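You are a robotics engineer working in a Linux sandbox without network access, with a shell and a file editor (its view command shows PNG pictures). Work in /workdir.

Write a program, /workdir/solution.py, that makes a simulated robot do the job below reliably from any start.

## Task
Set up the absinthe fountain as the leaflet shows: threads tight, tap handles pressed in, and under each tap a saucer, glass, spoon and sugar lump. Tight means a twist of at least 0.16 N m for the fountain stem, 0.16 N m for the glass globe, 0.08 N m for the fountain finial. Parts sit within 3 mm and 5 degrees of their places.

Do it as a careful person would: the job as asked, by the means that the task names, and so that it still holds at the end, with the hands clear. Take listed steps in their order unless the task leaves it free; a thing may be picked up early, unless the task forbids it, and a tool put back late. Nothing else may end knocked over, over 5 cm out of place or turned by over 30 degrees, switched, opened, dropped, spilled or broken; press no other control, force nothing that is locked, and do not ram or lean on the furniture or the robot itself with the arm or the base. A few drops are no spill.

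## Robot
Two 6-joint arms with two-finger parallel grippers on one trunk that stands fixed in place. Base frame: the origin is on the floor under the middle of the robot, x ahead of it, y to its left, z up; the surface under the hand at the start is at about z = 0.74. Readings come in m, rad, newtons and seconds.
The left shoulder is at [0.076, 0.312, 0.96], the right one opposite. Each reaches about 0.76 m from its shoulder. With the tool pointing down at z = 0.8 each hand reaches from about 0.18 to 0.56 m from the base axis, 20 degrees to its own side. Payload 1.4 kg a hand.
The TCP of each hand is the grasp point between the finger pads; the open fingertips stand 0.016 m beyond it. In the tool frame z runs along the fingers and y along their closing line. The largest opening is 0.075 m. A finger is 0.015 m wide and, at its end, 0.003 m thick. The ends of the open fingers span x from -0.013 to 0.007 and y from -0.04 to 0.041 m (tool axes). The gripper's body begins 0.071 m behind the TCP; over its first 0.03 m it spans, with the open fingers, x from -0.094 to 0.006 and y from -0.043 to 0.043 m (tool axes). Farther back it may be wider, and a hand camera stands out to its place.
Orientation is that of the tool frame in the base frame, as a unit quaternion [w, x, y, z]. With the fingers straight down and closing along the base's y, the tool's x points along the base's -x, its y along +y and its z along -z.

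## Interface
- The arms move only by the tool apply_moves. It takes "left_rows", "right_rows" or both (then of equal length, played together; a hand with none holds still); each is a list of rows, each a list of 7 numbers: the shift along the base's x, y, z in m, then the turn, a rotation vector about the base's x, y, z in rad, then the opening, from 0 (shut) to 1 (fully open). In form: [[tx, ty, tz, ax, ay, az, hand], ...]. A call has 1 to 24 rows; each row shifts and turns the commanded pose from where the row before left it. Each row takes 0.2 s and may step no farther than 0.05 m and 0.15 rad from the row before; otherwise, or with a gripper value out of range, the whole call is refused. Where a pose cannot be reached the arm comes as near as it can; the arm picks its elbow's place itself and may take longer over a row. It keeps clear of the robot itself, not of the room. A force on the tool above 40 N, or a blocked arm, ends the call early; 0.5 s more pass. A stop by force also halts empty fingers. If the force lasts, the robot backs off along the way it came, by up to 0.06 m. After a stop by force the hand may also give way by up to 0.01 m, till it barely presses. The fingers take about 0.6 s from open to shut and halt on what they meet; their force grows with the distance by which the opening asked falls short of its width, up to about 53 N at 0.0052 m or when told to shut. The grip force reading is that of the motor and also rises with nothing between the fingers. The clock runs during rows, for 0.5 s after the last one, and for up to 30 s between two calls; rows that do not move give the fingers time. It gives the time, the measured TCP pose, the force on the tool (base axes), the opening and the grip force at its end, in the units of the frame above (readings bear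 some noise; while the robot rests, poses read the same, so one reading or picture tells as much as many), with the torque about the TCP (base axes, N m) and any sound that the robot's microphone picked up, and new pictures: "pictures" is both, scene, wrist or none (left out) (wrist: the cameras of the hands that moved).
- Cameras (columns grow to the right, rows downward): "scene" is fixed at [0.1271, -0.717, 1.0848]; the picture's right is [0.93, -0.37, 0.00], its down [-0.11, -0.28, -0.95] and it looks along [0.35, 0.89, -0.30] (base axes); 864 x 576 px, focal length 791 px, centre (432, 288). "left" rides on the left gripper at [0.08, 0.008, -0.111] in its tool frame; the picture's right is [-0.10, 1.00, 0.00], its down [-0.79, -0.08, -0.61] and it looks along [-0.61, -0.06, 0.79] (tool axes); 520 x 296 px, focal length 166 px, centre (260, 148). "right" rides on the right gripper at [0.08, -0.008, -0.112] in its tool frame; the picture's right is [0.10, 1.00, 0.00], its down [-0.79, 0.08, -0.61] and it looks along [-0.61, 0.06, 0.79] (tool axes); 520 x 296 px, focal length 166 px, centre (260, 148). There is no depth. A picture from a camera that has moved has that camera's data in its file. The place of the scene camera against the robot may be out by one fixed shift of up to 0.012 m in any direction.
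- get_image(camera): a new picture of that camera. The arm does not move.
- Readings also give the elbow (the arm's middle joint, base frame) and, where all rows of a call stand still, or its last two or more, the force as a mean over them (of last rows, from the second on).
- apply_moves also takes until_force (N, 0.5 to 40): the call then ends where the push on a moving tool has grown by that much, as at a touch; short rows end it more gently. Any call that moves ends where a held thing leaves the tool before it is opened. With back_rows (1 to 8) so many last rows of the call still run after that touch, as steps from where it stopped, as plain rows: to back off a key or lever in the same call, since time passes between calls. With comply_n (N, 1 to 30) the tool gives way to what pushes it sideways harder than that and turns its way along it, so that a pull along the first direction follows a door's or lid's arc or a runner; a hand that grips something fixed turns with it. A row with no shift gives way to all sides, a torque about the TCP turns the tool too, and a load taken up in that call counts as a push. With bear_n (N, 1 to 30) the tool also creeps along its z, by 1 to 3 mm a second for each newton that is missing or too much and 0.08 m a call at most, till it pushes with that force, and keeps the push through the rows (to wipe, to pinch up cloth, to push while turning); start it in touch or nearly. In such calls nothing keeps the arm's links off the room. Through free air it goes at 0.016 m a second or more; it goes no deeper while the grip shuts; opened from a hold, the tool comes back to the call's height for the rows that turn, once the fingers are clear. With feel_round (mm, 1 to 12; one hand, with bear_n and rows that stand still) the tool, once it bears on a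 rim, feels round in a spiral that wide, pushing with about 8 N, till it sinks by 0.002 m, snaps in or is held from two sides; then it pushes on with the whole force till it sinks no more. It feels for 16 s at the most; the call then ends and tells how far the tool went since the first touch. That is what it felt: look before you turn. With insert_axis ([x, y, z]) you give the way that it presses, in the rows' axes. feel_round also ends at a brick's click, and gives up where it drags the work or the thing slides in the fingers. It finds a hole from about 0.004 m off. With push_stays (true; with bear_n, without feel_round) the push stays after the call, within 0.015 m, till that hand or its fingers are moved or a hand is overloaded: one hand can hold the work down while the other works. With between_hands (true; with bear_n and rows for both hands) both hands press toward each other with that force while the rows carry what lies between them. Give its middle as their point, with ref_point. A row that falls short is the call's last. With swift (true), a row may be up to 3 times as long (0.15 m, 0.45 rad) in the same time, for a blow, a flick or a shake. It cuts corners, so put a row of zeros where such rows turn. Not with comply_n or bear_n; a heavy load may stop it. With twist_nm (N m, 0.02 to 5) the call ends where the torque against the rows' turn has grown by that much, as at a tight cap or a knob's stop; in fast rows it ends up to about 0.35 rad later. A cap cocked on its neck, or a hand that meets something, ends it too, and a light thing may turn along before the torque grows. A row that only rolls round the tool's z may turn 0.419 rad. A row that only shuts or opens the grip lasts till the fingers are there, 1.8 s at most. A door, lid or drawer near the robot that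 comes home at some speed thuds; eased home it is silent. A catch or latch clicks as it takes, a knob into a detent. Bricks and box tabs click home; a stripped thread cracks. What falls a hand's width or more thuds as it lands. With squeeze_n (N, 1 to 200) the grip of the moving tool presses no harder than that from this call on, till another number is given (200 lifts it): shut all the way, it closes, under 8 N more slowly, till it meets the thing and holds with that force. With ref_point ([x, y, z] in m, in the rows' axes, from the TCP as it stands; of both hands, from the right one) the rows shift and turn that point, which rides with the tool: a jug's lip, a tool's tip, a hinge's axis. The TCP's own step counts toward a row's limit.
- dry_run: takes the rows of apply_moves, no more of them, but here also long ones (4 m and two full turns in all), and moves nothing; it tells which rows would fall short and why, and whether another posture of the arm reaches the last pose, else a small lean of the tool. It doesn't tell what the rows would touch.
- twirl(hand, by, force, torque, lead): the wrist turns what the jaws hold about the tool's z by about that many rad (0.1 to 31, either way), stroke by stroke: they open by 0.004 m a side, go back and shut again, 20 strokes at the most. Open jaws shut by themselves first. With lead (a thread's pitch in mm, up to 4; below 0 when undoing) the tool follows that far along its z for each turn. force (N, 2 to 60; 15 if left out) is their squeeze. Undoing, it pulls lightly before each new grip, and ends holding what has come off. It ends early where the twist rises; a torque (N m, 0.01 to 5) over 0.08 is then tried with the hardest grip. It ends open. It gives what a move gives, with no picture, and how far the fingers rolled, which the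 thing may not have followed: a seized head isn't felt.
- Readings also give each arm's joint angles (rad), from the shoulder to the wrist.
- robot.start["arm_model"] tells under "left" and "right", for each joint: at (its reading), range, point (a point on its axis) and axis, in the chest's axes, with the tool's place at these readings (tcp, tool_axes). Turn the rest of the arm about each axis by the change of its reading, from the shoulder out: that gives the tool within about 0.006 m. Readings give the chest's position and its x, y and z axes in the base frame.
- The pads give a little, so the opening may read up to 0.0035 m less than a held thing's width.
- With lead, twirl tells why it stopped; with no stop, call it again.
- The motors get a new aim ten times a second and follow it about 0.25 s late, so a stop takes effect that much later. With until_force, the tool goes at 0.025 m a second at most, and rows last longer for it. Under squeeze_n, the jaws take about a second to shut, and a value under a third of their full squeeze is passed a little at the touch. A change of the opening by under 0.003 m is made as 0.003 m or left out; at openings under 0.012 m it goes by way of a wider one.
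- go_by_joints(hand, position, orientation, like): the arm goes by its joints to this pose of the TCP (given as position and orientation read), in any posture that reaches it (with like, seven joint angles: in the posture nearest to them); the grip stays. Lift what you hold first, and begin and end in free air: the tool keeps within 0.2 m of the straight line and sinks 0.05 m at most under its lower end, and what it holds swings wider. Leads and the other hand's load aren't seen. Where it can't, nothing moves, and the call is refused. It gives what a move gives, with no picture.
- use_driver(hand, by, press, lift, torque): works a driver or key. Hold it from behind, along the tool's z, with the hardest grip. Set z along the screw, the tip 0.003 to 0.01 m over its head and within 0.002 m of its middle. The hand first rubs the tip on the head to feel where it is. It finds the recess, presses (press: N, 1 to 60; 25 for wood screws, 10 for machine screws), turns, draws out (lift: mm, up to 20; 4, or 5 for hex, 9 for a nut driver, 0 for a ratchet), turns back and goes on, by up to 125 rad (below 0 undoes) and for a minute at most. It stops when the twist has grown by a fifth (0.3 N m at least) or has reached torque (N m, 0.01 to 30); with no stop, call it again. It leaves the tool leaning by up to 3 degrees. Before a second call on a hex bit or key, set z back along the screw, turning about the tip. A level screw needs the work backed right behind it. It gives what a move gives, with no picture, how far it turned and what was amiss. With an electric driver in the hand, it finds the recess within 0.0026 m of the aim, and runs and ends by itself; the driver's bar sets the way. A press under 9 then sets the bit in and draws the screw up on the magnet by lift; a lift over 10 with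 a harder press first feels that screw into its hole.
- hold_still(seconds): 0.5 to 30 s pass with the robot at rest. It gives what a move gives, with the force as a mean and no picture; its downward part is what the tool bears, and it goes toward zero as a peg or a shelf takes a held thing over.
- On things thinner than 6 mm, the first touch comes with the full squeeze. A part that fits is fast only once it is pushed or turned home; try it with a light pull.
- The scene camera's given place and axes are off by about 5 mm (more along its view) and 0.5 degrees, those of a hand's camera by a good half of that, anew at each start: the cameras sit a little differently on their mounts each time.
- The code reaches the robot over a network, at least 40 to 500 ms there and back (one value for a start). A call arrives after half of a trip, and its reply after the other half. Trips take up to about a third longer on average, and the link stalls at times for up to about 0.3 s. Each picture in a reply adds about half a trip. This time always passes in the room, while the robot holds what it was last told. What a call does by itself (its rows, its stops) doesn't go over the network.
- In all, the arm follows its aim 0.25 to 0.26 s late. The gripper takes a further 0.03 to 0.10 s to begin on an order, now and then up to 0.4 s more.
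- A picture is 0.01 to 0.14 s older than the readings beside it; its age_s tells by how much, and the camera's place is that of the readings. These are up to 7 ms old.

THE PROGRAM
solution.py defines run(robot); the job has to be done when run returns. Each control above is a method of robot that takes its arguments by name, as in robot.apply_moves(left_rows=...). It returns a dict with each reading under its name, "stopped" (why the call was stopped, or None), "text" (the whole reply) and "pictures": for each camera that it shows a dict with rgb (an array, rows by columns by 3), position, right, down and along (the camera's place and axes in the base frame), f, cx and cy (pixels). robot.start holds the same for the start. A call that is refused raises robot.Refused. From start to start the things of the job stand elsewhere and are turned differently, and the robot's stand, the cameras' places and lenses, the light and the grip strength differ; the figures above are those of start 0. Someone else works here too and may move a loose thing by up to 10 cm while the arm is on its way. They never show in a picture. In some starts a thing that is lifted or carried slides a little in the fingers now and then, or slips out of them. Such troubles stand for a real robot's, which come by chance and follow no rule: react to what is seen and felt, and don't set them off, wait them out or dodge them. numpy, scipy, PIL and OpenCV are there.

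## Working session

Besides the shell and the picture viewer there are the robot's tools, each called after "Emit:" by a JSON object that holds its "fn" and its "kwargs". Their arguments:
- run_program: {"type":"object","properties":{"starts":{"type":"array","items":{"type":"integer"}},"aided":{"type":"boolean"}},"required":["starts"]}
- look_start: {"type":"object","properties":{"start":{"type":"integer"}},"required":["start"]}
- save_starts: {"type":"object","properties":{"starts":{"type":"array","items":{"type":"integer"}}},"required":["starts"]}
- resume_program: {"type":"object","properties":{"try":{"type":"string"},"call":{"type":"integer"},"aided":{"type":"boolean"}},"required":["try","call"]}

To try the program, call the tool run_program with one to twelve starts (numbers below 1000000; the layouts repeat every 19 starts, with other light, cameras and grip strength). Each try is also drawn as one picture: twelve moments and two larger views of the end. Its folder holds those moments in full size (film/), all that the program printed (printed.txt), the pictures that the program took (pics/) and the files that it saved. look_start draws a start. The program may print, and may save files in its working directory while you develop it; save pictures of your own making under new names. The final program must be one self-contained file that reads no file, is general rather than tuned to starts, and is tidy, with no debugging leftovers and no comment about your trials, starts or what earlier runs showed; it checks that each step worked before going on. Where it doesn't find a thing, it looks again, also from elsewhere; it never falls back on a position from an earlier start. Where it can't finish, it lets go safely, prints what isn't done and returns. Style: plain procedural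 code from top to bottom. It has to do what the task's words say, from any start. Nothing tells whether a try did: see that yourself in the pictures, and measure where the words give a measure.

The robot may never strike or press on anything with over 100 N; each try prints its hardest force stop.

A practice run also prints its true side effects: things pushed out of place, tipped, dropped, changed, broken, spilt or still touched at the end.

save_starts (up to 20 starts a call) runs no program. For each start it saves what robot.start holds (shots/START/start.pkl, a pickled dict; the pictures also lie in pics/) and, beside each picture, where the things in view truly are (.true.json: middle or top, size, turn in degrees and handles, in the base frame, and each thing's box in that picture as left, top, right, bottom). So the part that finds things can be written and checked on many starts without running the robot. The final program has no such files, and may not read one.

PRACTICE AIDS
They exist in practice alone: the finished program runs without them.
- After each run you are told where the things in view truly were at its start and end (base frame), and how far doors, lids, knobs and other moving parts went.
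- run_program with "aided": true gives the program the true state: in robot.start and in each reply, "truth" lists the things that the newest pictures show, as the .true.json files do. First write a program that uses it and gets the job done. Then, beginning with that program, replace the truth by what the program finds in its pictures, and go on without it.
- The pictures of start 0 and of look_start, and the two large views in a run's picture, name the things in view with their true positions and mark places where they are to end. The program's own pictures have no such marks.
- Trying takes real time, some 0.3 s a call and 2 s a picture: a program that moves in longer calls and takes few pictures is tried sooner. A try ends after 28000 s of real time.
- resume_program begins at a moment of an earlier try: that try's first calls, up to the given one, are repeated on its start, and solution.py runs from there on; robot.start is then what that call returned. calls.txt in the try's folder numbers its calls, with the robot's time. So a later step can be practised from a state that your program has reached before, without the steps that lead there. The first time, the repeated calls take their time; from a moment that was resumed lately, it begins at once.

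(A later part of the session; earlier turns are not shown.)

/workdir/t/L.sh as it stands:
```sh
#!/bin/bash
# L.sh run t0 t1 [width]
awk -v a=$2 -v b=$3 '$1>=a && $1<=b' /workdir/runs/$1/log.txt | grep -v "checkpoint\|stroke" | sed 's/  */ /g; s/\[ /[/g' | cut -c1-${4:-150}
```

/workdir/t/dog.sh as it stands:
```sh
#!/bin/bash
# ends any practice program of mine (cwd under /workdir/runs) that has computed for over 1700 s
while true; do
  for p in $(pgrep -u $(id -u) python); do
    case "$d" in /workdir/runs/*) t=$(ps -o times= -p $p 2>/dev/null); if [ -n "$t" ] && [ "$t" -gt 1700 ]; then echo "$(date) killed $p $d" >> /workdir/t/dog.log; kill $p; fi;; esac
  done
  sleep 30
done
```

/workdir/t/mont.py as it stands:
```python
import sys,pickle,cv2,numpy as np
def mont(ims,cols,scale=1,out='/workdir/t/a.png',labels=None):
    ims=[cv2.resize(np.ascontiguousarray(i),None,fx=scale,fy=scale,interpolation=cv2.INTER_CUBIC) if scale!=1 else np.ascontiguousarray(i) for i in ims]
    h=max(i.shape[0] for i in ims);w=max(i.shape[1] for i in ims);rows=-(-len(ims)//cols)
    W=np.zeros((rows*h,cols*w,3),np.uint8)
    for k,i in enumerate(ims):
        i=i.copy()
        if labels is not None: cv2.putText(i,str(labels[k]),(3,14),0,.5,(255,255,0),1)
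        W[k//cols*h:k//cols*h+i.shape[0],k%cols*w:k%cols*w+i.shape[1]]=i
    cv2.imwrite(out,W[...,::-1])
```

```bash
cd /workdir; cat src/arm.py; cat t/h.py; cat t/dev.py | head -80; ps aux | grep -c dog.sh; cat t/dog.log
```

```text
STIFFNESS = np.array([80.0, 80.0, 80.0, 10.0, 10.0, 10.0])
STICTION = np.array([2.5, 3.5, 3.5, 3.5, 3.0, 2.5]) * 1e-3
LINK_MASSES = [(1, 1.47, (0, 0, 0.132)), (2, 0.98, (0.12, 0, 0.054)), (3, 0.47, (0.06, 0, 0)),
               (4, 0.4, (0, 0, 0)), (5, 0.7, (-0.035, 0, -0.09))]
LEAST_BEND = 0.36
MAX_GAP = 0.075
MAX_LAG = 0.075
MAX_LIFT_LAG = 0.088
MAX_BRIEF_LAG = 0.183

S = Bag(robot=None, now=None, table=None, taken=None, aim={}, gap={}, sag={}, held={}, offset={}, flex={}, mount={}, things={}, fields={}, grips={},
        adrift=set(), doubted=set(), failures=[])


class Trouble(Exception):
    """A step did not go as planned and has to be tried again."""


class Impasse(Exception):
    """A step cannot be done."""


MISHAPS = (Trouble, ValueError, TypeError, AttributeError, LookupError, ArithmeticError)


def jacobian(hand, q, point=None):
    """Turn (first three rows) and shift of a point riding on the tool, for each joint."""
    frames, s = links(hand, q), SIDE[hand]
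    point = frames[5][..., :3, 3] if point is None else point
    axes = np.stack([k * f[..., :3, i] for f, i, k in zip(frames, (2, 1, 1, 1, 2, 2), (-s, 1, 1, 1, s, -s))], -2)
    origins = np.stack([frames[k][..., :3, 3] for k in (0, 1, 2, 3, 4, 4)], -2)
    return np.swapaxes(np.concatenate([axes, np.cross(axes, point[..., None, :] - origins)], -1), -1, -2)


def own_torque(hand, q):
    frames, torque = links(hand, q), np.zeros(np.shape(q))
    for k, mass, centre in LINK_MASSES:
        torque[..., :k + 1] -= 9.81 * mass * jacobian(hand, q, carry(frames[k], np.array(centre, float)))[..., 5, :k + 1]
    return torque


def weight_torque(hand, q, form, places):
    return -9.81 * form.mass * jacobian(hand, q, carry(places, form.weight_at))[..., 5, :]


def load_torque(hand, q):
    held = S.held[hand]
    return weight_torque(hand, q, held.shape, fk(hand, q) @ held.in_hand) if held else np.zeros(np.shape(q))


def told_joints(hand, q, torque):
    """The joint command at which the true angles are q, under outside torques."""
    return q - S.offset[hand] - S.flex[hand] * (own_torque(hand, q - S.offset[hand]) + torque) - torque / STIFFNESS


def read_joints(hand):
    q = np.array(S.now[hand + "_joint angles"])[JOINTS]
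    J = jacobian(hand, q)[3:]
    return q + J.T @ np.linalg.solve(J @ J.T + 0.05 * np.eye(3), S.now[hand + "_position"] - fk(hand, q)[:3, 3])


def borne_torque(hand):
    """The torques that bend an arm now: its own weight, and what holds the joints off their command."""
    q = read_joints(hand)
    return own_torque(hand, q) + STIFFNESS * (q - aimed(hand))


def joints(hand):
    return read_joints(hand) + S.offset[hand] + S.flex[hand] * borne_torque(hand)


def tool(hand):
    return fk(hand, joints(hand))


def gap(hand):
    return S.now[hand + "_finger_gap"]


def call(name, **arguments):
    try:
        S.now = getattr(S.robot, name)(**arguments)
    except S.robot.Refused as refusal:
        raise Trouble(f"the robot refused a call ({refusal})")


def motor_aim(hand, q, push=0.0, point=None):
    """The joint command that holds the true joint angles q against the load, and pushes down at a point."""
    return told_joints(hand, q, load_torque(hand, q) + push * jacobian(hand, q, point)[..., 5, :]) + S.sag[hand]


def most_push(hand, q, push, point, lag=MAX_LAG):
    """As much of a downward push as an arm can give before it counts as blocked, or its command would meet the trunk."""
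    pushes, q = push * np.linspace(0, 1, 21), np.atleast_2d(q)
    aims = motor_aim(hand, q, pushes[:, None, None], point)
    lags = norm(fk(hand, aims)[..., :3, 3] - fk(hand, q)[:, :3, 3], axis=-1).max(1)
    room = trunk_room(hand, arm_balls(hand, aims[:, -1], gap(hand)))
    return pushes[((lags < lag) | (lags == lags.min())) & (room >= min(0.008, room[lags.argmin()]))][-1]


def rows_to(hand, aims, gaps):
    """Rows that lead to joint commands, rounded as the robot rounds them, and the commanded pose after them."""
    T, rows = S.aim[hand], []
    aims = aims + np.maximum(LEAST_BEND - aims[:, 2:3], 0) * (0, -0.5, 1, -0.5, 0, 0)
    for goal, opening in zip(fk(hand, np.clip(aims, Q_LOW + 0.02, Q_HIGH - 0.02)), np.broadcast_to(gaps, len(aims))):
        shift, turn = np.round([goal[:3, 3] - T[:3, 3], rotvec(goal[:3, :3] @ T[:3, :3].T)], 4)
        rows.append([*shift, *turn, np.clip(opening / MAX_GAP, 0, 1)])
        T = pose(rot(turn) @ T[:3, :3], T[:3, 3] + shift)
    return np.array(rows).tolist(), T


def let_go(thing):
    thing.pose, thing.since = tool(thing.hand) @ thing.in_hand, S.now["clock"]
    S.held[thing.hand] = thing.hand = None


def lose(thing, why):
    """Gives a thing up for lost; if it was held, the fingers open and draw back from whatever may still stand between them."""
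    thing.lost, hand = True, thing.hand
    if hand:
        let_go(thing)
        get_clear(hand, thing.grip.opening + 0.01)
        thing.pose = shifted(thing.pose, -height_over_table(thing) * up())
    raise Trouble(f"the {thing.name} {why}")


def send(hand, aims, gaps=None, **options):
    """Plays a list of joint commands, one for each row; tells why it stopped early, if it did."""
    gaps = S.gap[hand] if gaps is None else np.asarray(gaps, float)
    rows, T = rows_to(hand, np.atleast_2d(aims), gaps)
    call("apply_moves", **{hand + "_rows": rows}, pictures="none", **options)
    S.aim[hand], S.gap[hand] = T, float(np.ravel(gaps)[-1])
    stopped, held = S.now["stopped"] or "fell short" * ("short" in S.now["text"]), S.held[hand]
    if stopped:
        q, hanging = read_joints(hand), np.clip(-S.now[hand + "_force"][2] / (9.81 * held.shape.mass), 0, 1) if held else 0
        S.aim[hand], S.sag[hand] = fk(hand, q - hanging * load_torque(hand, q) / STIFFNESS), np.zeros(6)
        S.adrift.add(hand)
    if S.taken and S.taken.kind == "handle" and S.now["text"].rfind("snap") != S.now["text"].rfind("pop"):
        S.taken.fast = S.now["text"].rfind("snap") > S.now["text"].rfind("pop")
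    if held and ("left the tool" in stopped or gap(hand) < min(0.4 * held.grip.width, 0.004)):
        lose(held, "slipped out of the fingers")
    return stopped


def find_aim(hand):
    """A stop resets an arm's command; in free air that command can be told from where the arm hangs."""
    if hand in S.adrift and norm(held_back(hand, np.zeros(3))) > 0.006:
        q = read_joints(hand)
        log("  aim found", held_back(hand, np.zeros(3)) * 1000)  # dev
        S.aim[hand] = fk(hand, q - load_torque(hand, q) / STIFFNESS)


def held_back(hand, point):
    """How far a point on the tool is kept from where the command and the load would put it."""
    q = read_joints(hand)
    return jacobian(hand, q, carry(fk(hand, q), point))[3:] @ (aimed(hand) + load_torque(hand, q) / STIFFNESS - q)


def aimed(hand):
    return ik(hand, S.aim[hand])[0]


def follow(hand, path, speed=1.0, push=0.0, point=None):
    """Moves through true joint angles, easing in and out; speed 1 is about 0.17 m a second."""
    path = np.concatenate([aimed(hand)[None], motor_aim(hand, np.atleast_2d(path), push and most_push(hand, path, push, point), point)])
    fine = np.concatenate([np.linspace(a, b, 12, endpoint=False) for a, b in zip(path, path[1:])] + [path[-1:]])
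    T = fk(hand, fine)
    turn = np.linalg.norm(rotvec(T[1:, :3, :3] @ np.swapaxes(T[:-1, :3, :3], 1, 2)), axis=1)
    cost = np.maximum(np.linalg.norm(np.diff(T[:, :3, 3], axis=0), axis=1) / 0.034, turn / 0.135)
    far = np.r_[0, np.cumsum(np.maximum(cost, np.abs(np.diff(fine, axis=0)).max(1) / 0.16) + 1e-9)] / speed
    legs = int(np.ceil(far[-1] / 21))
    for leg in range(legs):
        count = int(np.ceil(far[-1] / legs)) + 2
        pace = np.minimum(1, np.minimum(np.arange(1, count + 1), np.arange(count, 0, -1)) / 2.5)
        at = (leg + np.cumsum(pace) / pace.sum()) * far[-1] / legs
        aims = np.stack([np.interp(at, far, fine[:, j]) for j in range(6)], 1)
        step = np.diff(np.r_[aimed(hand)[None], aims], axis=0)
        stopped = send(hand, aims + STICTION * np.tanh(np.cumsum(step[::-1], 0)[::-1] / 0.004) * (speed < 0.6))
        if stopped:
            return stopped
    return None


def nudge(hand, goal, point, step):
    """Adds a step to the joint command, and with it what a point that rides on the tool still lacks of its place at the goal."""
    q = joints(hand)
    here = carry(fk(hand, q), point)
    J = jacobian(hand, q, here)[3:]
    lack = carry(fk(hand, goal), point) - here - J @ step
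    step = step + np.r_[np.linalg.solve(J[:, :3].T @ J[:, :3] + 0.002 * np.eye(3), 0.9 * J[:, :3].T @ lack), 0, 0, 0]
    send(hand, [aimed(hand) + step * min(1, 0.04 / (np.abs(step).max() + 1e-9))] * 2)


def settle(hand, goal, point=np.zeros(3), tolerance=0.0008, tries=7):
    """Brings a point that rides on the tool precisely to where it is at the goal's true joint angles; gives up if something is in the way."""
    for turn in range(tries):
        q = joints(hand)
        miss, step = carry(fk(hand, goal), point) - carry(fk(hand, q), point), np.r_[0, 0, 0, (goal - q)[1:4].sum(), (goal - q)[4:]]
        step *= np.abs(step) > 0.012
        if norm(miss) < tolerance * (1 + turn / 10) and np.abs(step).max() < 0.025:
            break
        if held_back(hand, point) @ unit(miss) > 0.011:
            log("  settle blocked", miss * 1000, held_back(hand, point) * 1000, felt(hand))  # dev
            follow(hand, q, 0.25)
            return False
        nudge(hand, goal, point, step)
    S.sag[hand] = S.sag[hand] + aimed(hand) - motor_aim(hand, goal)
    return True
import pickle,time,traceback
np.set_printoptions(precision=1,suppress=True,linewidth=220)
START=int(os.getcwd().split('start')[-1].split('_')[0]) if 'start' in os.getcwd() else 0
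LOGF=open('log.txt','a');CALLS=[];COUNT=[0];KEPT=[]
def log(*a): print('%5.0f'%S.now['clock'],*a,file=LOGF,flush=True)
class Counted:
    def __init__(s,r): s.r=r;s.start=r.start;s.Refused=r.Refused
    def __getattr__(s,n):
        def f(**k):
            out=getattr(s.r,n)(**k);COUNT[0]+=1;remember(out)
            CALLS.append((COUNT[0],n,k,{a:b for a,b in out.items() if a not in('pictures','arm_model','text')},{h:S.aim[h].copy() for h in HANDS}))
            extra=[l for l in out['text'].split('\n') if l and not l.startswith(('left_','right_','clock','chest','left joints allow','right joints allow','stops so far','head pan'))]
            if extra and n!='get_image': log('   #%d'%COUNT[0],n,' | '.join(extra)[:260])
            return out
        return f
def load_state(point):
    d=pickle.load(open(point,'rb'));things=d.pop('things');held=d.pop('held');COUNT[0]=d.pop('count');d.pop('last');S.__dict__.update(d);S.things={}
    for n,t in things.items(): add_thing(n,SURROUNDINGS if n=='room' else SHAPES[t['kind']],t['pose']).__dict__.update(t)
    for t in S.things.values(): t.parent=S.things.get(t.parent)
    S.held={h:S.things.get(n) for h,n in held.items()}
def restore(robot,point=None):
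    begin(Counted(robot))
    if point:
        load_state(point);return
    d=pickle.load(open(f'/workdir/runs/{"006" if START<12 else "008"}_start{START}/survey.pkl','rb'))
    S.offset,S.flex,S.mount=d['offset'],d['flex'],d['mount'];S.things={}
    S.table,P=pickle.load(open(f'/workdir/t/found{START}.pkl','rb'))
    for n,p in P.items(): add_thing(n,SHAPES[n.rstrip(' 12')],p)
    add_thing('room',SURROUNDINGS,S.table)
    pl=S.things['plinth']
    if pl.pose[1,0]>0: pl.pose=pl.pose@at(turn=(0,0,180))
def things_state():
    return {n:{k:(v.name if k=='parent' and v else v) for k,v in t.__dict__.items() if k not in('shape','onward')} for n,t in S.things.items() if n=='room' or t.kind in SHAPES}
def checkpoint(name):
    d={k:v for k,v in S.__dict__.items() if k not in('robot','now','views','fields','grips','things','held','pairs','taken')}
    d['things']=things_state();d['held']={h:t and t.name for h,t in S.held.items()};d['count']=COUNT[0];d['last']=S.now if 'pictures' not in S.now else {k:v for k,v in S.now.items() if k!='pictures'}
    name+='_%d'%COUNT[0]*os.path.exists(f'cp_{name}.pkl');pickle.dump(d,open(f'cp_{name}.pkl','wb'));log('checkpoint',name,'call',COUNT[0],'cpu %.0f'%time.process_time())
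SHOTS=[]
def shot(v,items,X,r,label='',skip=()):
    z=unit(X-v.pose[:3,3]);x=unit(np.cross(z,EZ));T=pose(np.stack([x,np.cross(z,x),z],1),X);xs=np.linspace(-r,r,320);ys=xs[30:290];eye=v.pose[:3,3]
    u=np.float32(project(v,carry(T,np.stack([*np.meshgrid(xs,ys),np.zeros((len(ys),len(xs)))],-1)))[0]);im=cv2.remap(v.rgb,u[...,0],u[...,1],cv2.INTER_CUBIC)
    for form,place in items:
        e=edges_in(v,form,place,screens_before(v,carry(place,form.centre),form.size,skip),most=150);d=e.points-eye;L=carry(inv(T),eye+d*(((X-eye)@z)/(d@z))[:,None])
        for a,b,_ in L: cv2.circle(im,(int((a-xs[0])/(xs[1]-xs[0])*16),int((b-ys[0])/(xs[1]-xs[0])*16)),11,(0,255,0),-1,cv2.LINE_AA,4)
    os.makedirs('ov',exist_ok=True);cv2.putText(im,'%d %s'%(len(SHOTS),label),(3,14),0,.45,(255,255,0),1);cv2.imwrite('ov/%03d.jpg'%len(SHOTS),im[...,::-1]);SHOTS.append(label)
def note(what,thing,r,views):
    k=len(SHOTS);os.makedirs('fits',exist_ok=True)
    for v,f in list(zip(views,r.frames))[-2 if what in('align','inspect') else -1:]: shot(v,[(r.form,f@r.place)],carry(f@r.place,r.form.centre),r.form.size*1.15+.006,what+' '+thing.name,r.skip)
    for v in views:
        if not hasattr(v,'saved'): v.saved=len(KEPT);KEPT.append(1);pickle.dump({a:(cv2.imencode('.png',b)[1] if a in('rgb','mask') else b) for a,b in v.__dict__.items()},open('fits/v%03d.pkl'%v.saved,'wb'))
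    pickle.dump(dict(what=what,name=thing.name,start=r.start,place=r.place,prior=r.prior,hand=r.hand,views=[v.saved for v in views],things=things_state(),table=S.table),open('fits/f%03d.pkl'%k,'wb'))
    log('  [%d]'%k,what,thing.name,dpose(r.start,r.place),'sup',(r.each*100).astype(int),r.counts.astype(int))
def dpose(A,B):
    return ('d%s r%s'%((B[:3,3]-A[:3,3])*1000,np.degrees(rotvec(B[:3,:3]@A[:3,:3].T)))).replace('  ',' ').replace('[ ','[')
def felt(hand):
    return 'F%s M%s gap %.1f grip %.0f'%(np.array(S.now.get(hand+'_mean force',S.now[hand+'_force'])),S.now[hand+'_moment'],gap(hand)*1000,S.now[hand+'_grip_force'])
def told(m):
    p=lambda w:np.degrees(np.arcsin(-(w.place@m.grip.frame)[2,2]))
    return '%s c%.1f at %s w%.0f/%.0f p%.0f/%.0f to %s'%(m.hand,m.cost,m.grip.contact*1000,m.grip.width*1000,m.grip.opening*1000,p(m.start),p(m.end),m.end.place[:3,3]*1000)
whole=run;WATCH=[]
def watch():
    r=S.robot.get_image(camera='scene');p=dict(r['pictures']['scene']);p['rgb']=cv2.imencode('.jpg',np.asarray(p['rgb'],np.uint8),[cv2.IMWRITE_JPEG_QUALITY,95])[1];os.makedirs('watch',exist_ok=True)
    pickle.dump(dict(picture=p,truth=r.get('truth'),clock=S.now['clock'],q={h:joints(h) for h in HANDS},gaps={h:gap(h) for h in HANDS},table=S.table,things={n:{k:v for k,v in t.items() if k not in('planned','grip')} for n,t in things_state().items()}),open('watch/%03d.pkl'%len(WATCH),'wb'));WATCH.append(1)
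def run(robot):
    try: main(robot)
    except Exception: log(traceback.format_exc());print(traceback.format_exc()[-150:])
    log('end cpu %.0f'%time.process_time());pickle.dump(CALLS,open('calls.pkl','wb'))
def truth_now():
    S.now=r=S.robot.apply_moves(left_rows=[[0,0,0,0,0,0,min(1,S.gap['left']/MAX_GAP)]],right_rows=[[0,0,0,0,0,0,min(1,S.gap['right']/MAX_GAP)]],pictures='both');return r.get('truth',[])
def tr(*names):
    r=S.robot.apply_moves(left_rows=[[0,0,0,0,0,0,S.gap['left']/MAX_GAP]],pictures='scene');S.now=r
    return ' '.join('%s %s %s/%s'%(t['name'].split()[-1],np.rint(np.array(t['centre'])*1000).astype(int),t.get('yaw'),t.get('tilt')) for t in r.get('truth',[]) if t['name'].split()[-1] in names)
_relocate=relocate;LOST=[0,14]
def relocate(thing):
    LOST[0]+=1
    if time.process_time()>1000 or LOST[0]>LOST[1]: raise RuntimeError('cpu')
    _relocate(thing)
TRUE={}
def remember(out):
    for t in out.get('truth') or []:
        k=t['name'].split()[-1];L=TRUE.setdefault(k,[]);c=np.array(t['centre'])
        L[:]=[u for u in L if k in('saucer','glass','spoon','lump','handle') and norm(np.array(u['centre'])-c)>.011]+[t]
def true_of(thing):
    L=TRUE.get({'sugar':'lump','crowned lid':'lid'}.get(thing.kind,thing.kind),[])
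    if not L or 'plinth' not in TRUE: return None,None
    shift=np.array(TRUE['plinth'][0]['centre'])-middle(S.things['plinth']);t=min(L,key=lambda t:norm(np.array(t['centre'])-shift-middle(thing)));c=np.array(t['centre'][:2])
    if thing.kind=='spoon': y=rad(t['yaw']);u=np.array([np.cos(y),np.sin(y)]);c=c+.0319*u*np.sign(u[0])
    return c,t
_check_seat=check_seat
def check_seat(thing,*a):
    parent=thing.parent
    try: return _check_seat(thing,*a)
    finally:
        c,t=true_of(thing);p,_=true_of(parent)
        if c is not None and p is not None:
            o,pl=true_of(S.things['plinth']);y=rad(pl['yaw']);ax=np.array([np.cos(y),np.sin(y)]);ax*=-np.sign(ax[1]);n=thing.name[-1]
            nom=o+ax*({'handle':.086}.get(thing.kind,.118))*{'1':1,'2':-1}.get(n,0)
            log('  TRUE',thing.name,'par',(c-(nom if thing.kind in('saucer','handle') else p))*1000,'nom',(c-nom)*1000,'z %.0f yaw %.0f tilt %s'%((t['centre'][2]-pl['centre'][2])*1000,(t.get('yaw',0)-pl['yaw']+45)%90-45,t.get('tilt')))
import os
os.environ['OPENBLAS_NUM_THREADS']='1'
import sys,pickle,time,glob,json
sys.path.insert(0,'/workdir/t')
for _m in open('/workdir/src/ORDER').read().split():
    exec(compile(open(f'/workdir/src/{_m}.py').read(),f'/workdir/src/{_m}.py','exec'))
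from mont import mont
np.set_printoptions(precision=3,suppress=True,linewidth=200)
def reset():
    for h in HANDS: S.offset[h]=np.zeros(6);S.flex[h]=USUAL_FLEX.copy();S.mount[h]=nominal_mount(h);S.held[h]=None
def truth(start):
    out={}
    for c in ['scene','left','right']:
        for t in json.load(open(f'/workdir/shots/{start%19}/pics/000_{c}.true.json'))['things']:
            out[(t['name'],tuple(t['centre']))]=t
    return list(out.values())
def load(start,run='006'):
    d=pickle.load(open(f'/workdir/runs/{run if start<12 else "008"}_start{start}/survey.pkl','rb'))
    S.offset,S.flex,S.mount,S.views,S.now,S.aim,S.gap=d['offset'],d['flex'],d['mount'],d['views'],d['now'],d['aim'],d['gap']
    S.held={h:None for h in HANDS};S.sag={h:np.zeros(6) for h in HANDS};S.things={};S.fields={};S.calibration=d['cal'];S.pairs=d['pairs']
    return d
def cloud():
    P=S.pairs;V=S.views
    first=np.cumsum([0]+[len(v.spots) for v in V[:30]]);spots=np.concatenate([v.spots for v in V[:30]]);T=np.array([v.pose for v in V])
    a=np.einsum('nij,nj->ni',T[P[:,0],:3,:3],spots[first[P[:,0]]+P[:,1]]);b=np.einsum('nij,nj->ni',T[P[:,2],:3,:3],spots[first[P[:,2]]+P[:,3]])
    ca,cb=T[P[:,0],:3,3],T[P[:,2],:3,3];n=np.cross(a,b);nn=(n*n).sum(1)
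    ta=(np.cross(cb-ca,b)*n).sum(1)/nn;tb=(np.cross(cb-ca,a)*n).sum(1)/nn
    ok=(nn>0.3**2)&(ta>0.05)&(tb>0.05)&(ta<.6)&(tb<.6)
    return ((ca+a*ta[:,None]+cb+b*tb[:,None])/2)[ok]
def rectify(v,T,xs,ys):
    G=np.stack([*np.meshgrid(xs,ys),np.zeros((len(ys),len(xs)))],-1)
    u,d=project(v,G@T[:3,:3].T+T[:3,3]);u=np.float32(u);u[d<.02]=-99
    return cv2.remap(v.rgb,u[...,0],u[...,1],cv2.INTER_CUBIC),cv2.remap(1-hand_mask(v),u[...,0],u[...,1],cv2.INTER_NEAREST)>0,d
def ortho(views,T,xs,ys):
    A=[]
    for v in views:
        im,ok,d=rectify(v,T,xs,ys);A.append(np.where((ok&(d<.5))[...,None],np.float32(im),np.nan))
    import warnings;warnings.simplefilter('ignore')
    return np.uint8(np.nan_to_num(np.nanmedian(A,0)))
def grid(im,xs,ys,step,every=1):
    im=np.ascontiguousarray(im);ov=im.copy()
    for ax,vals in enumerate((xs,ys)):
        for k in range(int(np.ceil(min(vals)/step)),int(np.floor(max(vals)/step))+1):
            p=int(round((k*step-vals[0])/(vals[1]-vals[0])))
            cv2.line(ov,*([(p,0),(p,9999)] if ax==0 else [(0,p),(9999,p)]),(0,255,255) if k%every==0 else (0,140,140),1)
            if k%every==0: cv2.putText(im,'%g'%round(k*step*1000),(p+2,10) if ax==0 else (0,p-2),0,.38,(255,255,0),1);cv2.putText(ov,'%g'%round(k*step*1000),(p+2,10) if ax==0 else (0,p-2),0,.38,(255,255,0),1)
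    return cv2.addWeighted(im,.7,ov,.3,0)
def close():
    load(0);return pickle.load(open('/workdir/runs/007_start0/close.pkl','rb'))
def facing(v,X,up=EZ):
    z=unit(X-v.pose[:3,3]);x=unit(np.cross(z,up));return pose(np.stack([x,np.cross(z,x),z],1),X)
def upgrade(V):
    for v in V:
        if hasattr(v,'tools'): v.mask=hand_mask(v);continue
        P=v.pose.copy();T=v.tool.copy();q=v.q.copy()
        v.time=1.0;v.gaps={v.hand:v.gap,other(v.hand):.075};v.facing=rest_joints(other(v.hand))-S.offset[other(v.hand)];v.facing_torque=np.zeros(6)
        place_view(v);v.pose,v.tool,v.q=P,T,q;v.tools[v.hand]=T;prepare(v)
    return V
def overlay(v,items,X,r,size=380,aspect=.76,up=EZ,skip=()):
    T=facing(v,X,up);xs=np.linspace(-r,r,size);k=int(size*(1-aspect)/2);ys=xs[k:size-k];im=rectify(v,T,xs,ys)[0];eye=v.pose[:3,3]
    for form,place in items:
        e=edges_in(v,form,place,screens_before(v,carry(place,form.centre),form.size,skip),most=600);d=e.points-eye;P=eye+d*(((X-eye)@T[:3,2])/(d@T[:3,2]))[:,None];L=carry(inv(T),P)
        for (x,y,_),o in zip(L,e.outline): cv2.circle(im,(int((x-xs[0])/(xs[1]-xs[0])*16),int((y-ys[0])/(xs[1]-xs[0])*16)),12,(0,255,0) if o else (255,0,255),-1,cv2.LINE_AA,4)
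    return im
def found(s):
    load(s);upgrade(S.views);S.table,P=pickle.load(open(f'/workdir/t/found{s}.pkl','rb'))
    for n,p in P.items(): add_thing(n,SHAPES[n.rstrip(' 12')],p)
    add_thing('room',SURROUNDINGS,S.table)
def topview(scale=450,extra=()):
    im=np.full((int(.75*scale),int(1.45*scale),3),30,np.uint8);px=lambda P:np.int32(np.c_[(.98-P[:,1])*scale,(.88-P[:,0])*scale])
    cv2.fillConvexPoly(im,cv2.convexHull(px(carry(S.table,TABLE.corners))),(70,75,85))
    for h in HANDS:
        for r in (.5,.6,.7): cv2.circle(im,tuple(px(np.array([[.06,.3*SIDE[h]]]))[0]),int(r*scale),(0,110,0) if h=='left' else (110,0,0),1)
    col={GOLD:(230,180,0),STEEL:(170,190,200),GLASS:(90,200,230),WHITE:(235,235,235),WOOD:(150,100,60),RED:(255,0,0),BLUE:(0,0,255),BLACK:(0,0,0),GREY:(120,120,120)}
    A=[(carry(t.pose,t.shape.skin),t.shape.paints) for t in S.things.values() if t.kind in SHAPES]+[(P,np.full(len(P),RED)) for P in extra]
    P=np.concatenate([a for a,_ in A]);M=np.concatenate([m for _,m in A]);o=np.argsort(P[:,2])
    for (u,v),m in zip(px(P[o]),M[o]): cv2.circle(im,(int(u),int(v)),0,col[m],-1)
    return im
def state(run,cp):
    d=pickle.load(open(f'/workdir/runs/{run}/cp_{cp}.pkl','rb'));things=d.pop('things');held=d.pop('held');S.__dict__.update(d);S.things={}
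1cat: t/dog.log: No such file or directory
```

```bash
cd /workdir; (setsid nohup bash t/dog.sh >/dev/null 2>&1 &) ; cp -r src src_049; grep -nE "REVIEW|TROUBLE|squared|straighten|checkpoint" runs/049_start72/log.txt | cut -c1-190 | tail -50; sed -n 80,140p t/dev.py | cut -c1-260; cat t/q3.py; free -g
```

```text
138: 1268 TROUBLE the washer did not go in
159: 1411 checkpoint washer call 737 cpu 102
178: 1563 checkpoint globe_started call 808 cpu 113
201: 1921 checkpoint globe call 982 cpu 115
226: 2076   squared [ 0.  -0.   0.5] push 1.5 2 [-0.6 -0.2 -0.2] F[-0.5  0.4  0.3] M[0.0, -0.02, 0.04] gap 23.0 grip 27
230: 2083 checkpoint handle1 call 1064 cpu 125
256: 2262   squared [ 0.  -0.   0.7] push 0.0 0 [0.6 0.9 0.2] F[-0.4 -0.6  0.1] M[-0.05, 0.1, -0.02] gap 23.0 grip 27
260: 2269 checkpoint handle2 call 1149 cpu 136
297: 2486 checkpoint guard call 1250 cpu 157
313: 2588 checkpoint finial_started call 1301 cpu 163
344: 3138 checkpoint finial call 1564 cpu 166
367: 3327 TROUBLE the lid did not go in
383: 3398 checkpoint lid call 1708 cpu 181
387: 3422 TROUBLE the saucer 1 is not where it was
412: 3558 checkpoint saucer1 call 1789 cpu 192
432: 3680 checkpoint saucer2 call 1858 cpu 199
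455: 3829 checkpoint glass1 call 1924 cpu 218
478: 3971 TROUBLE the glass 2 sits off its place
487: 4024 TROUBLE the glass 2 moved in the fingers
492: 4069 TROUBLE the glass 2 moved in the fingers
509: 4177 TROUBLE the glass 2 sits off its place
532: 4302 TROUBLE the glass 2 sits off its place
559: 4442 checkpoint glass2 call 2232 cpu 275
582: 4558 TROUBLE the spoon 1 sits off its place
605: 4666 checkpoint spoon1 call 2351 cpu 300
628: 4798 checkpoint spoon2 call 2419 cpu 311
651: 4920 checkpoint sugar1 call 2481 cpu 325
674: 5077 TROUBLE the sugar 2 sits off its place
686: 5140 TROUBLE the sugar 2 moved in the fingers
689: 5159 TROUBLE the sugar 2 moved in the fingers
706: 5251 checkpoint sugar2 call 2647 cpu 344
715: 5319 REVIEW the handle 1 sits off its place
746: 5516 REVIEW the spoon 2 sits off its place
747: 5516 ===== straighten right c0.9 at [ 0.   0.  27.7] w5/27 p4/4 to [424.  237.3 976.7]
752: 5558   squared [ 0.2 -0.  12.7] push 0.8 3 [-1.4  2.9  0.1] F[-0.1 -0.2 -0.1] M[-0.04, -0.03, 0.0] gap 5.4 grip 29
760: 5596 TROUBLE the handle 1 sits off its place
761: 5596 ===== straighten left c0.8 at [ 0.   2.  27.5] w22/36 p9/9 to [423.3 236.5 976.4]
765: 5636   squared [ 0.  -0.   2.2] push 3.5 3 [-0.8  1.3 -0.2] F[-0.7 -0.9  0. ] M[0.08, -0.03, 0.01] gap 23.4 grip 26
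773: 5667 checkpoint handle1_2810 call 2810 cpu 373
774: 5667 TROUBLE the spoon 2 cannot be gripped
787: 5728 TROUBLE the spoon 2 sits off its place
788: 5728 TROUBLE the spoon 2 cannot be gripped
801: 5786 checkpoint spoon2_2850 call 2850 cpu 400
844: 6011 REVIEW the sugar 2 sits off its place
867: 6120 TROUBLE the sugar 2 sits off its place
879: 6179 TROUBLE the sugar 2 moved in the fingers
896: 6284 TROUBLE the sugar 2 sits off its place
919: 6406 checkpoint sugar2_3136 call 3136 cpu 450
935: 6468 REVIEW the handle 2 sits off its place
975: 6682 checkpoint end call 3238 cpu 478
    d=pickle.load(open(f'/workdir/runs/{run}/cp_{cp}.pkl','rb'));things=d.pop('things');held=d.pop('held');S.__dict__.update(d);S.things={}
    for n,t in things.items(): add_thing(n,SURROUNDINGS if n=='room' else SHAPES[n.rstrip(' 12')],t['pose']).__dict__.update(t)
    S.held={h:S.things.get(n) for h,n in held.items()}
    C=pickle.load(open(f'/workdir/runs/{run}/calls.pkl','rb'));S.now=[c[3] for c in C if c[0]<=S.count and c[1]!='get_image'][-1]
    S.views=pickle.load(open(f'/workdir/runs/{run}/views.pkl','rb'));return S.views
def dpose(A,B):
    return 'd%s r%s'%(((B[:3,3]-A[:3,3])*1000).round(1),np.degrees(rotvec(B[:3,:3]@A[:3,:3].T)).round(2))
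def fitload(run,k):
    d=sorted(glob.glob(f'/workdir/runs/{run}*'),key=len)[0];f=pickle.load(open(f'{d}/fits/f{k:03d}.pkl','rb'));S.table=f['table'];S.things={};S.fields={}
    for n,t in f['things'].items(): add_thing(n,SURROUNDINGS if n=='room' else SHAPES[t['kind'].replace('ghost ','')],t['pose']).__dict__.update(t)
    for t in S.things.values(): t.parent=S.things.get(t.parent)
    S.held={h:next((t for t in S.things.values() if t.hand==h),None) for h in HANDS}
    V=[Bag(**{a:(cv2.imdecode(b,-1) if a in('rgb','mask') else b) for a,b in pickle.load(open(f'{d}/fits/v{i:03d}.pkl','rb')).items()}) for i in f['views']]
    return Bag(**f),S.things[f['name']],V
def crop(v,items,X,r,skip=(),n=400):
    z=unit(X-v.pose[:3,3]);x=unit(np.cross(z,EZ));T=pose(np.stack([x,np.cross(z,x),z],1),X);xs=np.linspace(-r,r,n);eye=v.pose[:3,3]
    u=np.float32(project(v,carry(T,np.stack([*np.meshgrid(xs,xs),np.zeros((n,n))],-1)))[0]);im=cv2.remap(v.rgb,u[...,0],u[...,1],cv2.INTER_CUBIC)
    for form,place in items:
        e=edges_in(v,form,place,screens_before(v,carry(place,form.centre),form.size,skip),most=150);d=e.points-eye;L=carry(inv(T),eye+d*(((X-eye)@z)/(d@z))[:,None])
        for a,b,_ in L: cv2.circle(im,(int((a-xs[0])/(xs[1]-xs[0])*16),int((b-xs[0])/(xs[1]-xs[0])*16)),12,(0,255,0),-1,cv2.LINE_AA,4)
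    return im
def note(*a): pass
def log(*a): print(*a)
def moment(run,k,cp,count=None):
    """state at fit k of a run (calibration from checkpoint cp), with the fit applied"""
    d=sorted(glob.glob(f'/workdir/runs/{run}*'),key=len)[0];st=int(d.split('start')[-1])
    if cp: c=pickle.load(open(cp if '/' in cp else f'{d}/cp_{cp}.pkl','rb'))
    else: load(st);c=dict(adrift=set())
    for key in('things','held','last','count'): c.pop(key,0)
    S.__dict__.update(c);f,th,V=fitload(run,k);C=pickle.load(open(f'{d}/calls.pkl','rb'))
    last=[x for x in C if x[1]!='get_image' and x[3]['clock']<=V[-1].time+.01][-1];S.now=last[3];S.aim=last[4]
    if f.hand: th.in_hand=f.place
    else: th.pose=f.place
    return f,th,V
def ghosts():
    G={n:add_thing('ghost '+n,S.things[n].shape,np.eye(4)) for n,p,seat in STEPS[:2]+STEPS[3:6]}
    for n,p,seat in STEPS[:2]+STEPS[3:6]: G[n].pose=(G[p].pose if p in G else S.things[p].pose)@seat;G[n].since=1e9
def cpload(run,cp):
    d=f'/workdir/runs/{run}';c=pickle.load(open(f'{d}/cp_{cp}.pkl','rb'));things=c.pop('things');held=c.pop('held');S.now=c.pop('last');c.pop('count');S.__dict__.update(c);S.things={};S.fields={}
    for n,t in things.items(): add_thing(n,SURROUNDINGS if n=='room' else SHAPES[t['kind']],t['pose']).__dict__.update(t)
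    for t in S.things.values(): t.parent=S.things.get(t.parent)
    S.held={h:S.things.get(n) for h,n in held.items()}
exec(open('/workdir/t/dev.py').read())
for run in ('049_start70','049_start78'):
    cpload(run,'end');J={h:rest_joints(h) for h in HANDS};joints=lambda h:J[h];S.grips={}
    t=S.things['handle 2'];t.lost=t.absent=False
    print(run,'pos',(middle(t)*1000).round(),'axis',t.pose[:3,2].round(2),'span',span(middle(t)).round(3),'leaflet frame',(carry(inv(S.things['leaflet'].pose),middle(t))*1000).round(),'room',room_for(carry(t.pose,t.shape.skin)[None],0,(t.name,'room')))
    for fails in (S.failures,[]):
        here=site(t.shape,t.pose,count=36)
        print({h:np.sort(hold_costs(h,t,here)[0])[:4].round(1) for h in HANDS})
    for n,e in S.things.items():
        if n!='room' and e is not t and norm(middle(e)-middle(t))<.3:
            e.absent=True;print('  without',n,{h:np.isfinite(hold_costs(h,t,here)[0]).sum() for h in HANDS});e.absent=False
    b=blocker_of(t);print('blocker',b and b.name)
    if b: print([bool(plan_move(b,spot,0)) for spot in aside(b,away=middle(t))[:5]])
               total        used        free      shared  buff/cache   available
Mem:               3           0           3           0           0           3
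Swap:              0           0           0
```

```bash
cd /workdir; bash t/L.sh 049_start72 5280 6500 150 | grep -vE "apply_moves|inspect bar" | head -90
```

```text
 5285 [617] place bar d[-2.9 1.1 0.4] r[-0.1 -0. 0.5] sup [64 54 44] [110 100 107]
 5285 [618] inspect handle 1 d[-0.8 0.4 0.3] r[-1. -0.5 -2.6] sup [41 36 21] [76 24 55]
 5285 off [-0.2 0.9 0.4] 21.5 deg
 5319 [622] place bar d[-0.4 0.4 0.6] r[-0.1 0. -0.6] sup [72 46 57] [159 99 119]
 5319 [623] inspect handle 1 d[-0.2 -0.1 0.4] r[-1.1 0.7 1. ] sup [38 33 17 0 30 17] [79 23 49 0 127 57]
 5319 off [0.9 0.6 0.3] 21.6 deg
 5319 REVIEW the handle 1 sits off its place
 5365 [627] inspect saucer 1 d[-0.5 -0.9 0.1] r[-0.2 0.1 0. ] sup [43 31 37 0] [107 138 138 0]
 5365 [629] inspect plinth d[-0.2 -0. 0.5] r[-0.1 -0. 0.3] sup [70 54 49 0] [34 157 104 0]
 5365 off [-0.5 0.3 -0.1] 0.4 deg
 5365 [631] inspect glass 1 d[1. 0.3 -0.7] r[-0.1 -0.2 -0. ] sup [49 26 37 81] [111 159 161 68]
 5365 [633] inspect saucer 1 d[0.4 0. 0.5] r[-0. 0. 0.] sup [43 31 36 0] [109 134 142 0]
 5365 off [-0.5 0.8 1.5] 0.3 deg
 5365 [635] inspect spoon 1 d[0.6 0.5 3.4] r[-0.3 -0.4 0. ] sup [37 43 43 24] [158 172 81 231]
 5365 [637] inspect glass 1 d[0.3 -0.1 1.1] r[0. -0. -0.] sup [54 26 36 73] [107 153 159 72]
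 5365 off [-1. 0.8 -0.7] 0.5 deg
 5365 [639] inspect sugar 1 d[0.2 0.3 0. ] r[-0.5 -0.8 -1.5] sup [43 40 54 34] [44 49 50 33]
 5365 [641] inspect spoon 1 d[0.2 0.1 0.7] r[-0. 0. 0.2] sup [44 44 44 25] [149 167 78 231]
 5365 off [0.9 -0.6 -0.7] 2.0 deg
 5418 [643] inspect saucer 2 d[-0. -0.2 -0.1] r[0.4 0. -0. ] sup [48 47 31 40] [190 155 220 90]
 5418 [645] inspect plinth d[0.8 -0.6 0.1] r[-0.1 -0. 0.2] sup [54 81 45 44] [103 45 41 100]
 5418 off [-1.7 -0.9 0. ] 0.6 deg
 5447 [647] inspect saucer 2 d[-0.1 0.8 -0. ] r[0.1 -0.4 -0. ] sup [50 32 41 46 49 34] [162 187 86 150 173 123]
 5447 [649] inspect plinth d[0.7 0.3 0.1] r[-0.1 -0.1 0.1] sup [79 46 41 57 45 49] [48 33 107 64 117 98]
 5447 off [-1.8 -0.8 0. ] 0.5 deg
 5447 [651] inspect glass 2 d[1.4 -1.5 -0.5] r[0. -0.2 0. ] sup [33 29 58 75] [157 215 166 82]
 5447 [653] inspect saucer 2 d[0.7 -0.3 0. ] r[0. 0. 0.] sup [49 51 34 38] [200 162 161 91]
 5447 off [-0.7 2.3 1. ] 0.3 deg
 5486 [655] inspect glass 2 d[1.7 -1. -0.6] r[0.1 -0.3 0. ] sup [30 53 74 29 32 32] [216 166 84 183 179 221]
 5486 [657] inspect saucer 2 d[0.9 -0.2 -1.1] r[0. -0. 0.] sup [51 35 40 52 29 48] [161 190 86 163 112 224]
 5486 off [-0.8 2.6 2. ] 0.4 deg
 5486 [659] inspect spoon 2 d[1.4 1. 0.9] r[0. 0.2 0.5] sup [42 51 40 44] [217 266 245 202]
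 5486 [661] inspect glass 2 d[0.7 -0.6 0.4] r[-0. -0. -0.] sup [37 28 50 56] [165 230 174 102]
 5486 off [-2.1 -0.7 -1.1] 0.4 deg
 5516 [663] inspect spoon 2 d[1.2 1. 1.1] r[0.1 0.1 0.6] sup [51 41 43 44 50 43] [266 242 205 257 249 259]
 5516 [665] inspect glass 2 d[0.6 -0.4 0.4] r[0. -0. -0.] sup [28 51 55 61 19 63] [232 172 102 111 177 65]
 5516 off [-2.3 -0.8 -1. ] 0.3 deg
 5516 REVIEW the spoon 2 sits off its place
 5516 ===== straighten right c0.9 at [0. 0. 27.7] w5/27 p4/4 to [424. 237.3 976.7]
 5525 [667] place handle 1 d[0.5 0.3 0. ] r[0. -0. 1.3] sup [25] [58]
 5529 [668] place handle 1 d[1.7 0.9 -0.3] r[0. -0. 1.1] sup [29 32] [55 53]
 5535 [669] place handle 1 d[0.1 1.1 -0.1] r[-0. -0. 0.7] sup [27 32 37] [56 47 53]
 5549 shut, expected 5.4 F[0.3 0.9 -0.2] M[-0.05, 0.0, -0.01] gap 5.4 grip 29
 5558 squared [0.2 -0. 12.7] push 0.8 3 [-1.4 2.9 0.1] F[-0.1 -0.2 -0.1] M[-0.04, -0.03, 0.0] gap 5.4 grip 29
 5563 [670] inspect handle 1 d[1. -0.1 -0.3] r[0.4 1.3 3.5] sup [39] [53]
 5563 off [3.5 -0.1 0.4] 5.3 deg
 5596 [672] place bar d[0.2 -1.6 -0.4] r[-0.2 0. -0.1] sup [63 54 46] [108 127 63]
 5596 [673] inspect handle 1 d[0.2 0.9 -0.4] r[-0.5 -0.5 3.5] sup [41 0 36 23] [47 0 83 13]
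 5596 off [-0.4 1.4 0.2] 3.5 deg
 5596 TROUBLE the handle 1 sits off its place
 5596 ===== straighten left c0.8 at [0. 2. 27.5] w22/36 p9/9 to [423.3 236.5 976.4]
 5614 [677] place handle 1 d[1.4 -0. -0.2] r[-0. 0. -0.1] sup [42] [58]
 5621 [678] place handle 1 d[0.3 -0.1 -0.1] r[0. 0. -0.1] sup [43 41] [56 70]
 5628 shut, expected 21.6 F[-0.1 -0.4 0.1] M[0.04, 0.04, 0.05] gap 23.4 grip 26
 5636 squared [0. -0. 2.2] push 3.5 3 [-0.8 1.3 -0.2] F[-0.7 -0.9 0. ] M[0.08, -0.03, 0.01] gap 23.4 grip 26
 5641 [679] inspect handle 1 d[-0.1 0.4 0.9] r[-0.2 0.6 -0.3] sup [40] [62]
 5641 off [2.4 0.5 0.7] 3.1 deg
 5667 [681] place bar d[0.3 1.7 0.4] r[-0. 0. -0.6] sup [69 52 18] [149 105 129]
 5667 [682] inspect handle 1 d[0.5 -0. 0.2] r[-0.2 0.9 -0.1] sup [40 33 34 0] [61 56 86 0]
 5667 off [0.8 0.5 0.5] 3.2 deg
 5667 TROUBLE the spoon 2 cannot be gripped
 5667 [686] inspect spoon 2 d[0. 0. 0.] r[0. 0. 0.] sup [] []
 5667 [686] inspect glass 2 d[0. 0. 0.] r[0. 0. 0.] sup [] []
 5667 off [-0. 0. 0.] 0.0 deg
 5706 [686] inspect spoon 2 d[-1.3 -1.1 -0.1] r[0.5 0. 0.2] sup [43 47 37] [284 242 140]
 5706 [688] inspect glass 2 d[0.2 -0.7 0.5] r[0. 0. 0.] sup [96 36 60] [40 215 63]
 5706 off [-1.6 -0.4 -0.5] 0.5 deg
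 5706 [690] inspect spoon 2 d[0. 0. 0.] r[0. 0. 0.] sup [] []
 5706 [690] inspect glass 2 d[0. 0. 0.] r[0. 0. 0.] sup [] []
 5706 off [-1.6 -0.4 -0.5] 0.5 deg
 5728 [690] inspect spoon 2 d[0.2 -0.7 0.7] r[-0.4 -0.2 0.1] sup [41 46 51] [267 195 245]
 5728 [692] inspect glass 2 d[0.6 -0.4 0.7] r[0. 0. 0.] sup [83 30 31] [64 200 175]
 5728 off [-2.1 -0.6 -0.5] 0.4 deg
 5728 TROUBLE the spoon 2 sits off its place
 5728 TROUBLE the spoon 2 cannot be gripped
 5728 [694] inspect spoon 2 d[0. 0. 0.] r[0. 0. 0.] sup [] []
 5728 [694] inspect glass 2 d[0. 0. 0.] r[0. 0. 0.] sup [] []
 5728 off [-0. 0. 0.] 0.0 deg
 5764 [694] inspect spoon 2 d[-1.3 -0.8 -0.3] r[0.8 0. 0.3] sup [43 44 48] [269 203 198]
 5764 [696] inspect glass 2 d[0. -0.2 0.6] r[0. -0. 0.] sup [75 39 73] [66 200 53]
 5764 off [-1.3 -0.6 -0.9] 0.8 deg
 5764 [698] inspect spoon 2 d[0. 0. 0.] r[0. 0. 0.] sup [] []
 5764 [698] inspect glass 2 d[0. 0. 0.] r[0. 0. 0.] sup [] []
 5764 off [-1.3 -0.6 -0.9] 0.8 deg
 5786 [698] inspect spoon 2 d[0.5 -0.5 0.6] r[-1.1 -0. 0.2] sup [43 45 41] [251 246 253]
 5786 [700] inspect glass 2 d[0.3 -0.5 0.5] r[0.1 0.1 0. ] sup [55 36 42] [93 190 184]
 5786 off [-1.1 -0.4 -0.7] 0.6 deg
 5824 [702] place bar d[1.3 -0.8 -0.7] r[-0. -0. -1.1] sup [58 50 49] [136 115 108]
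 5824 [703] inspect handle 1 d[0.2 1. 0.4] r[-0.3 0.9 1.9] sup [0 23 31] [0 56 115]
 5824 off [1.2 1.6 0.4] 2.9 deg
```

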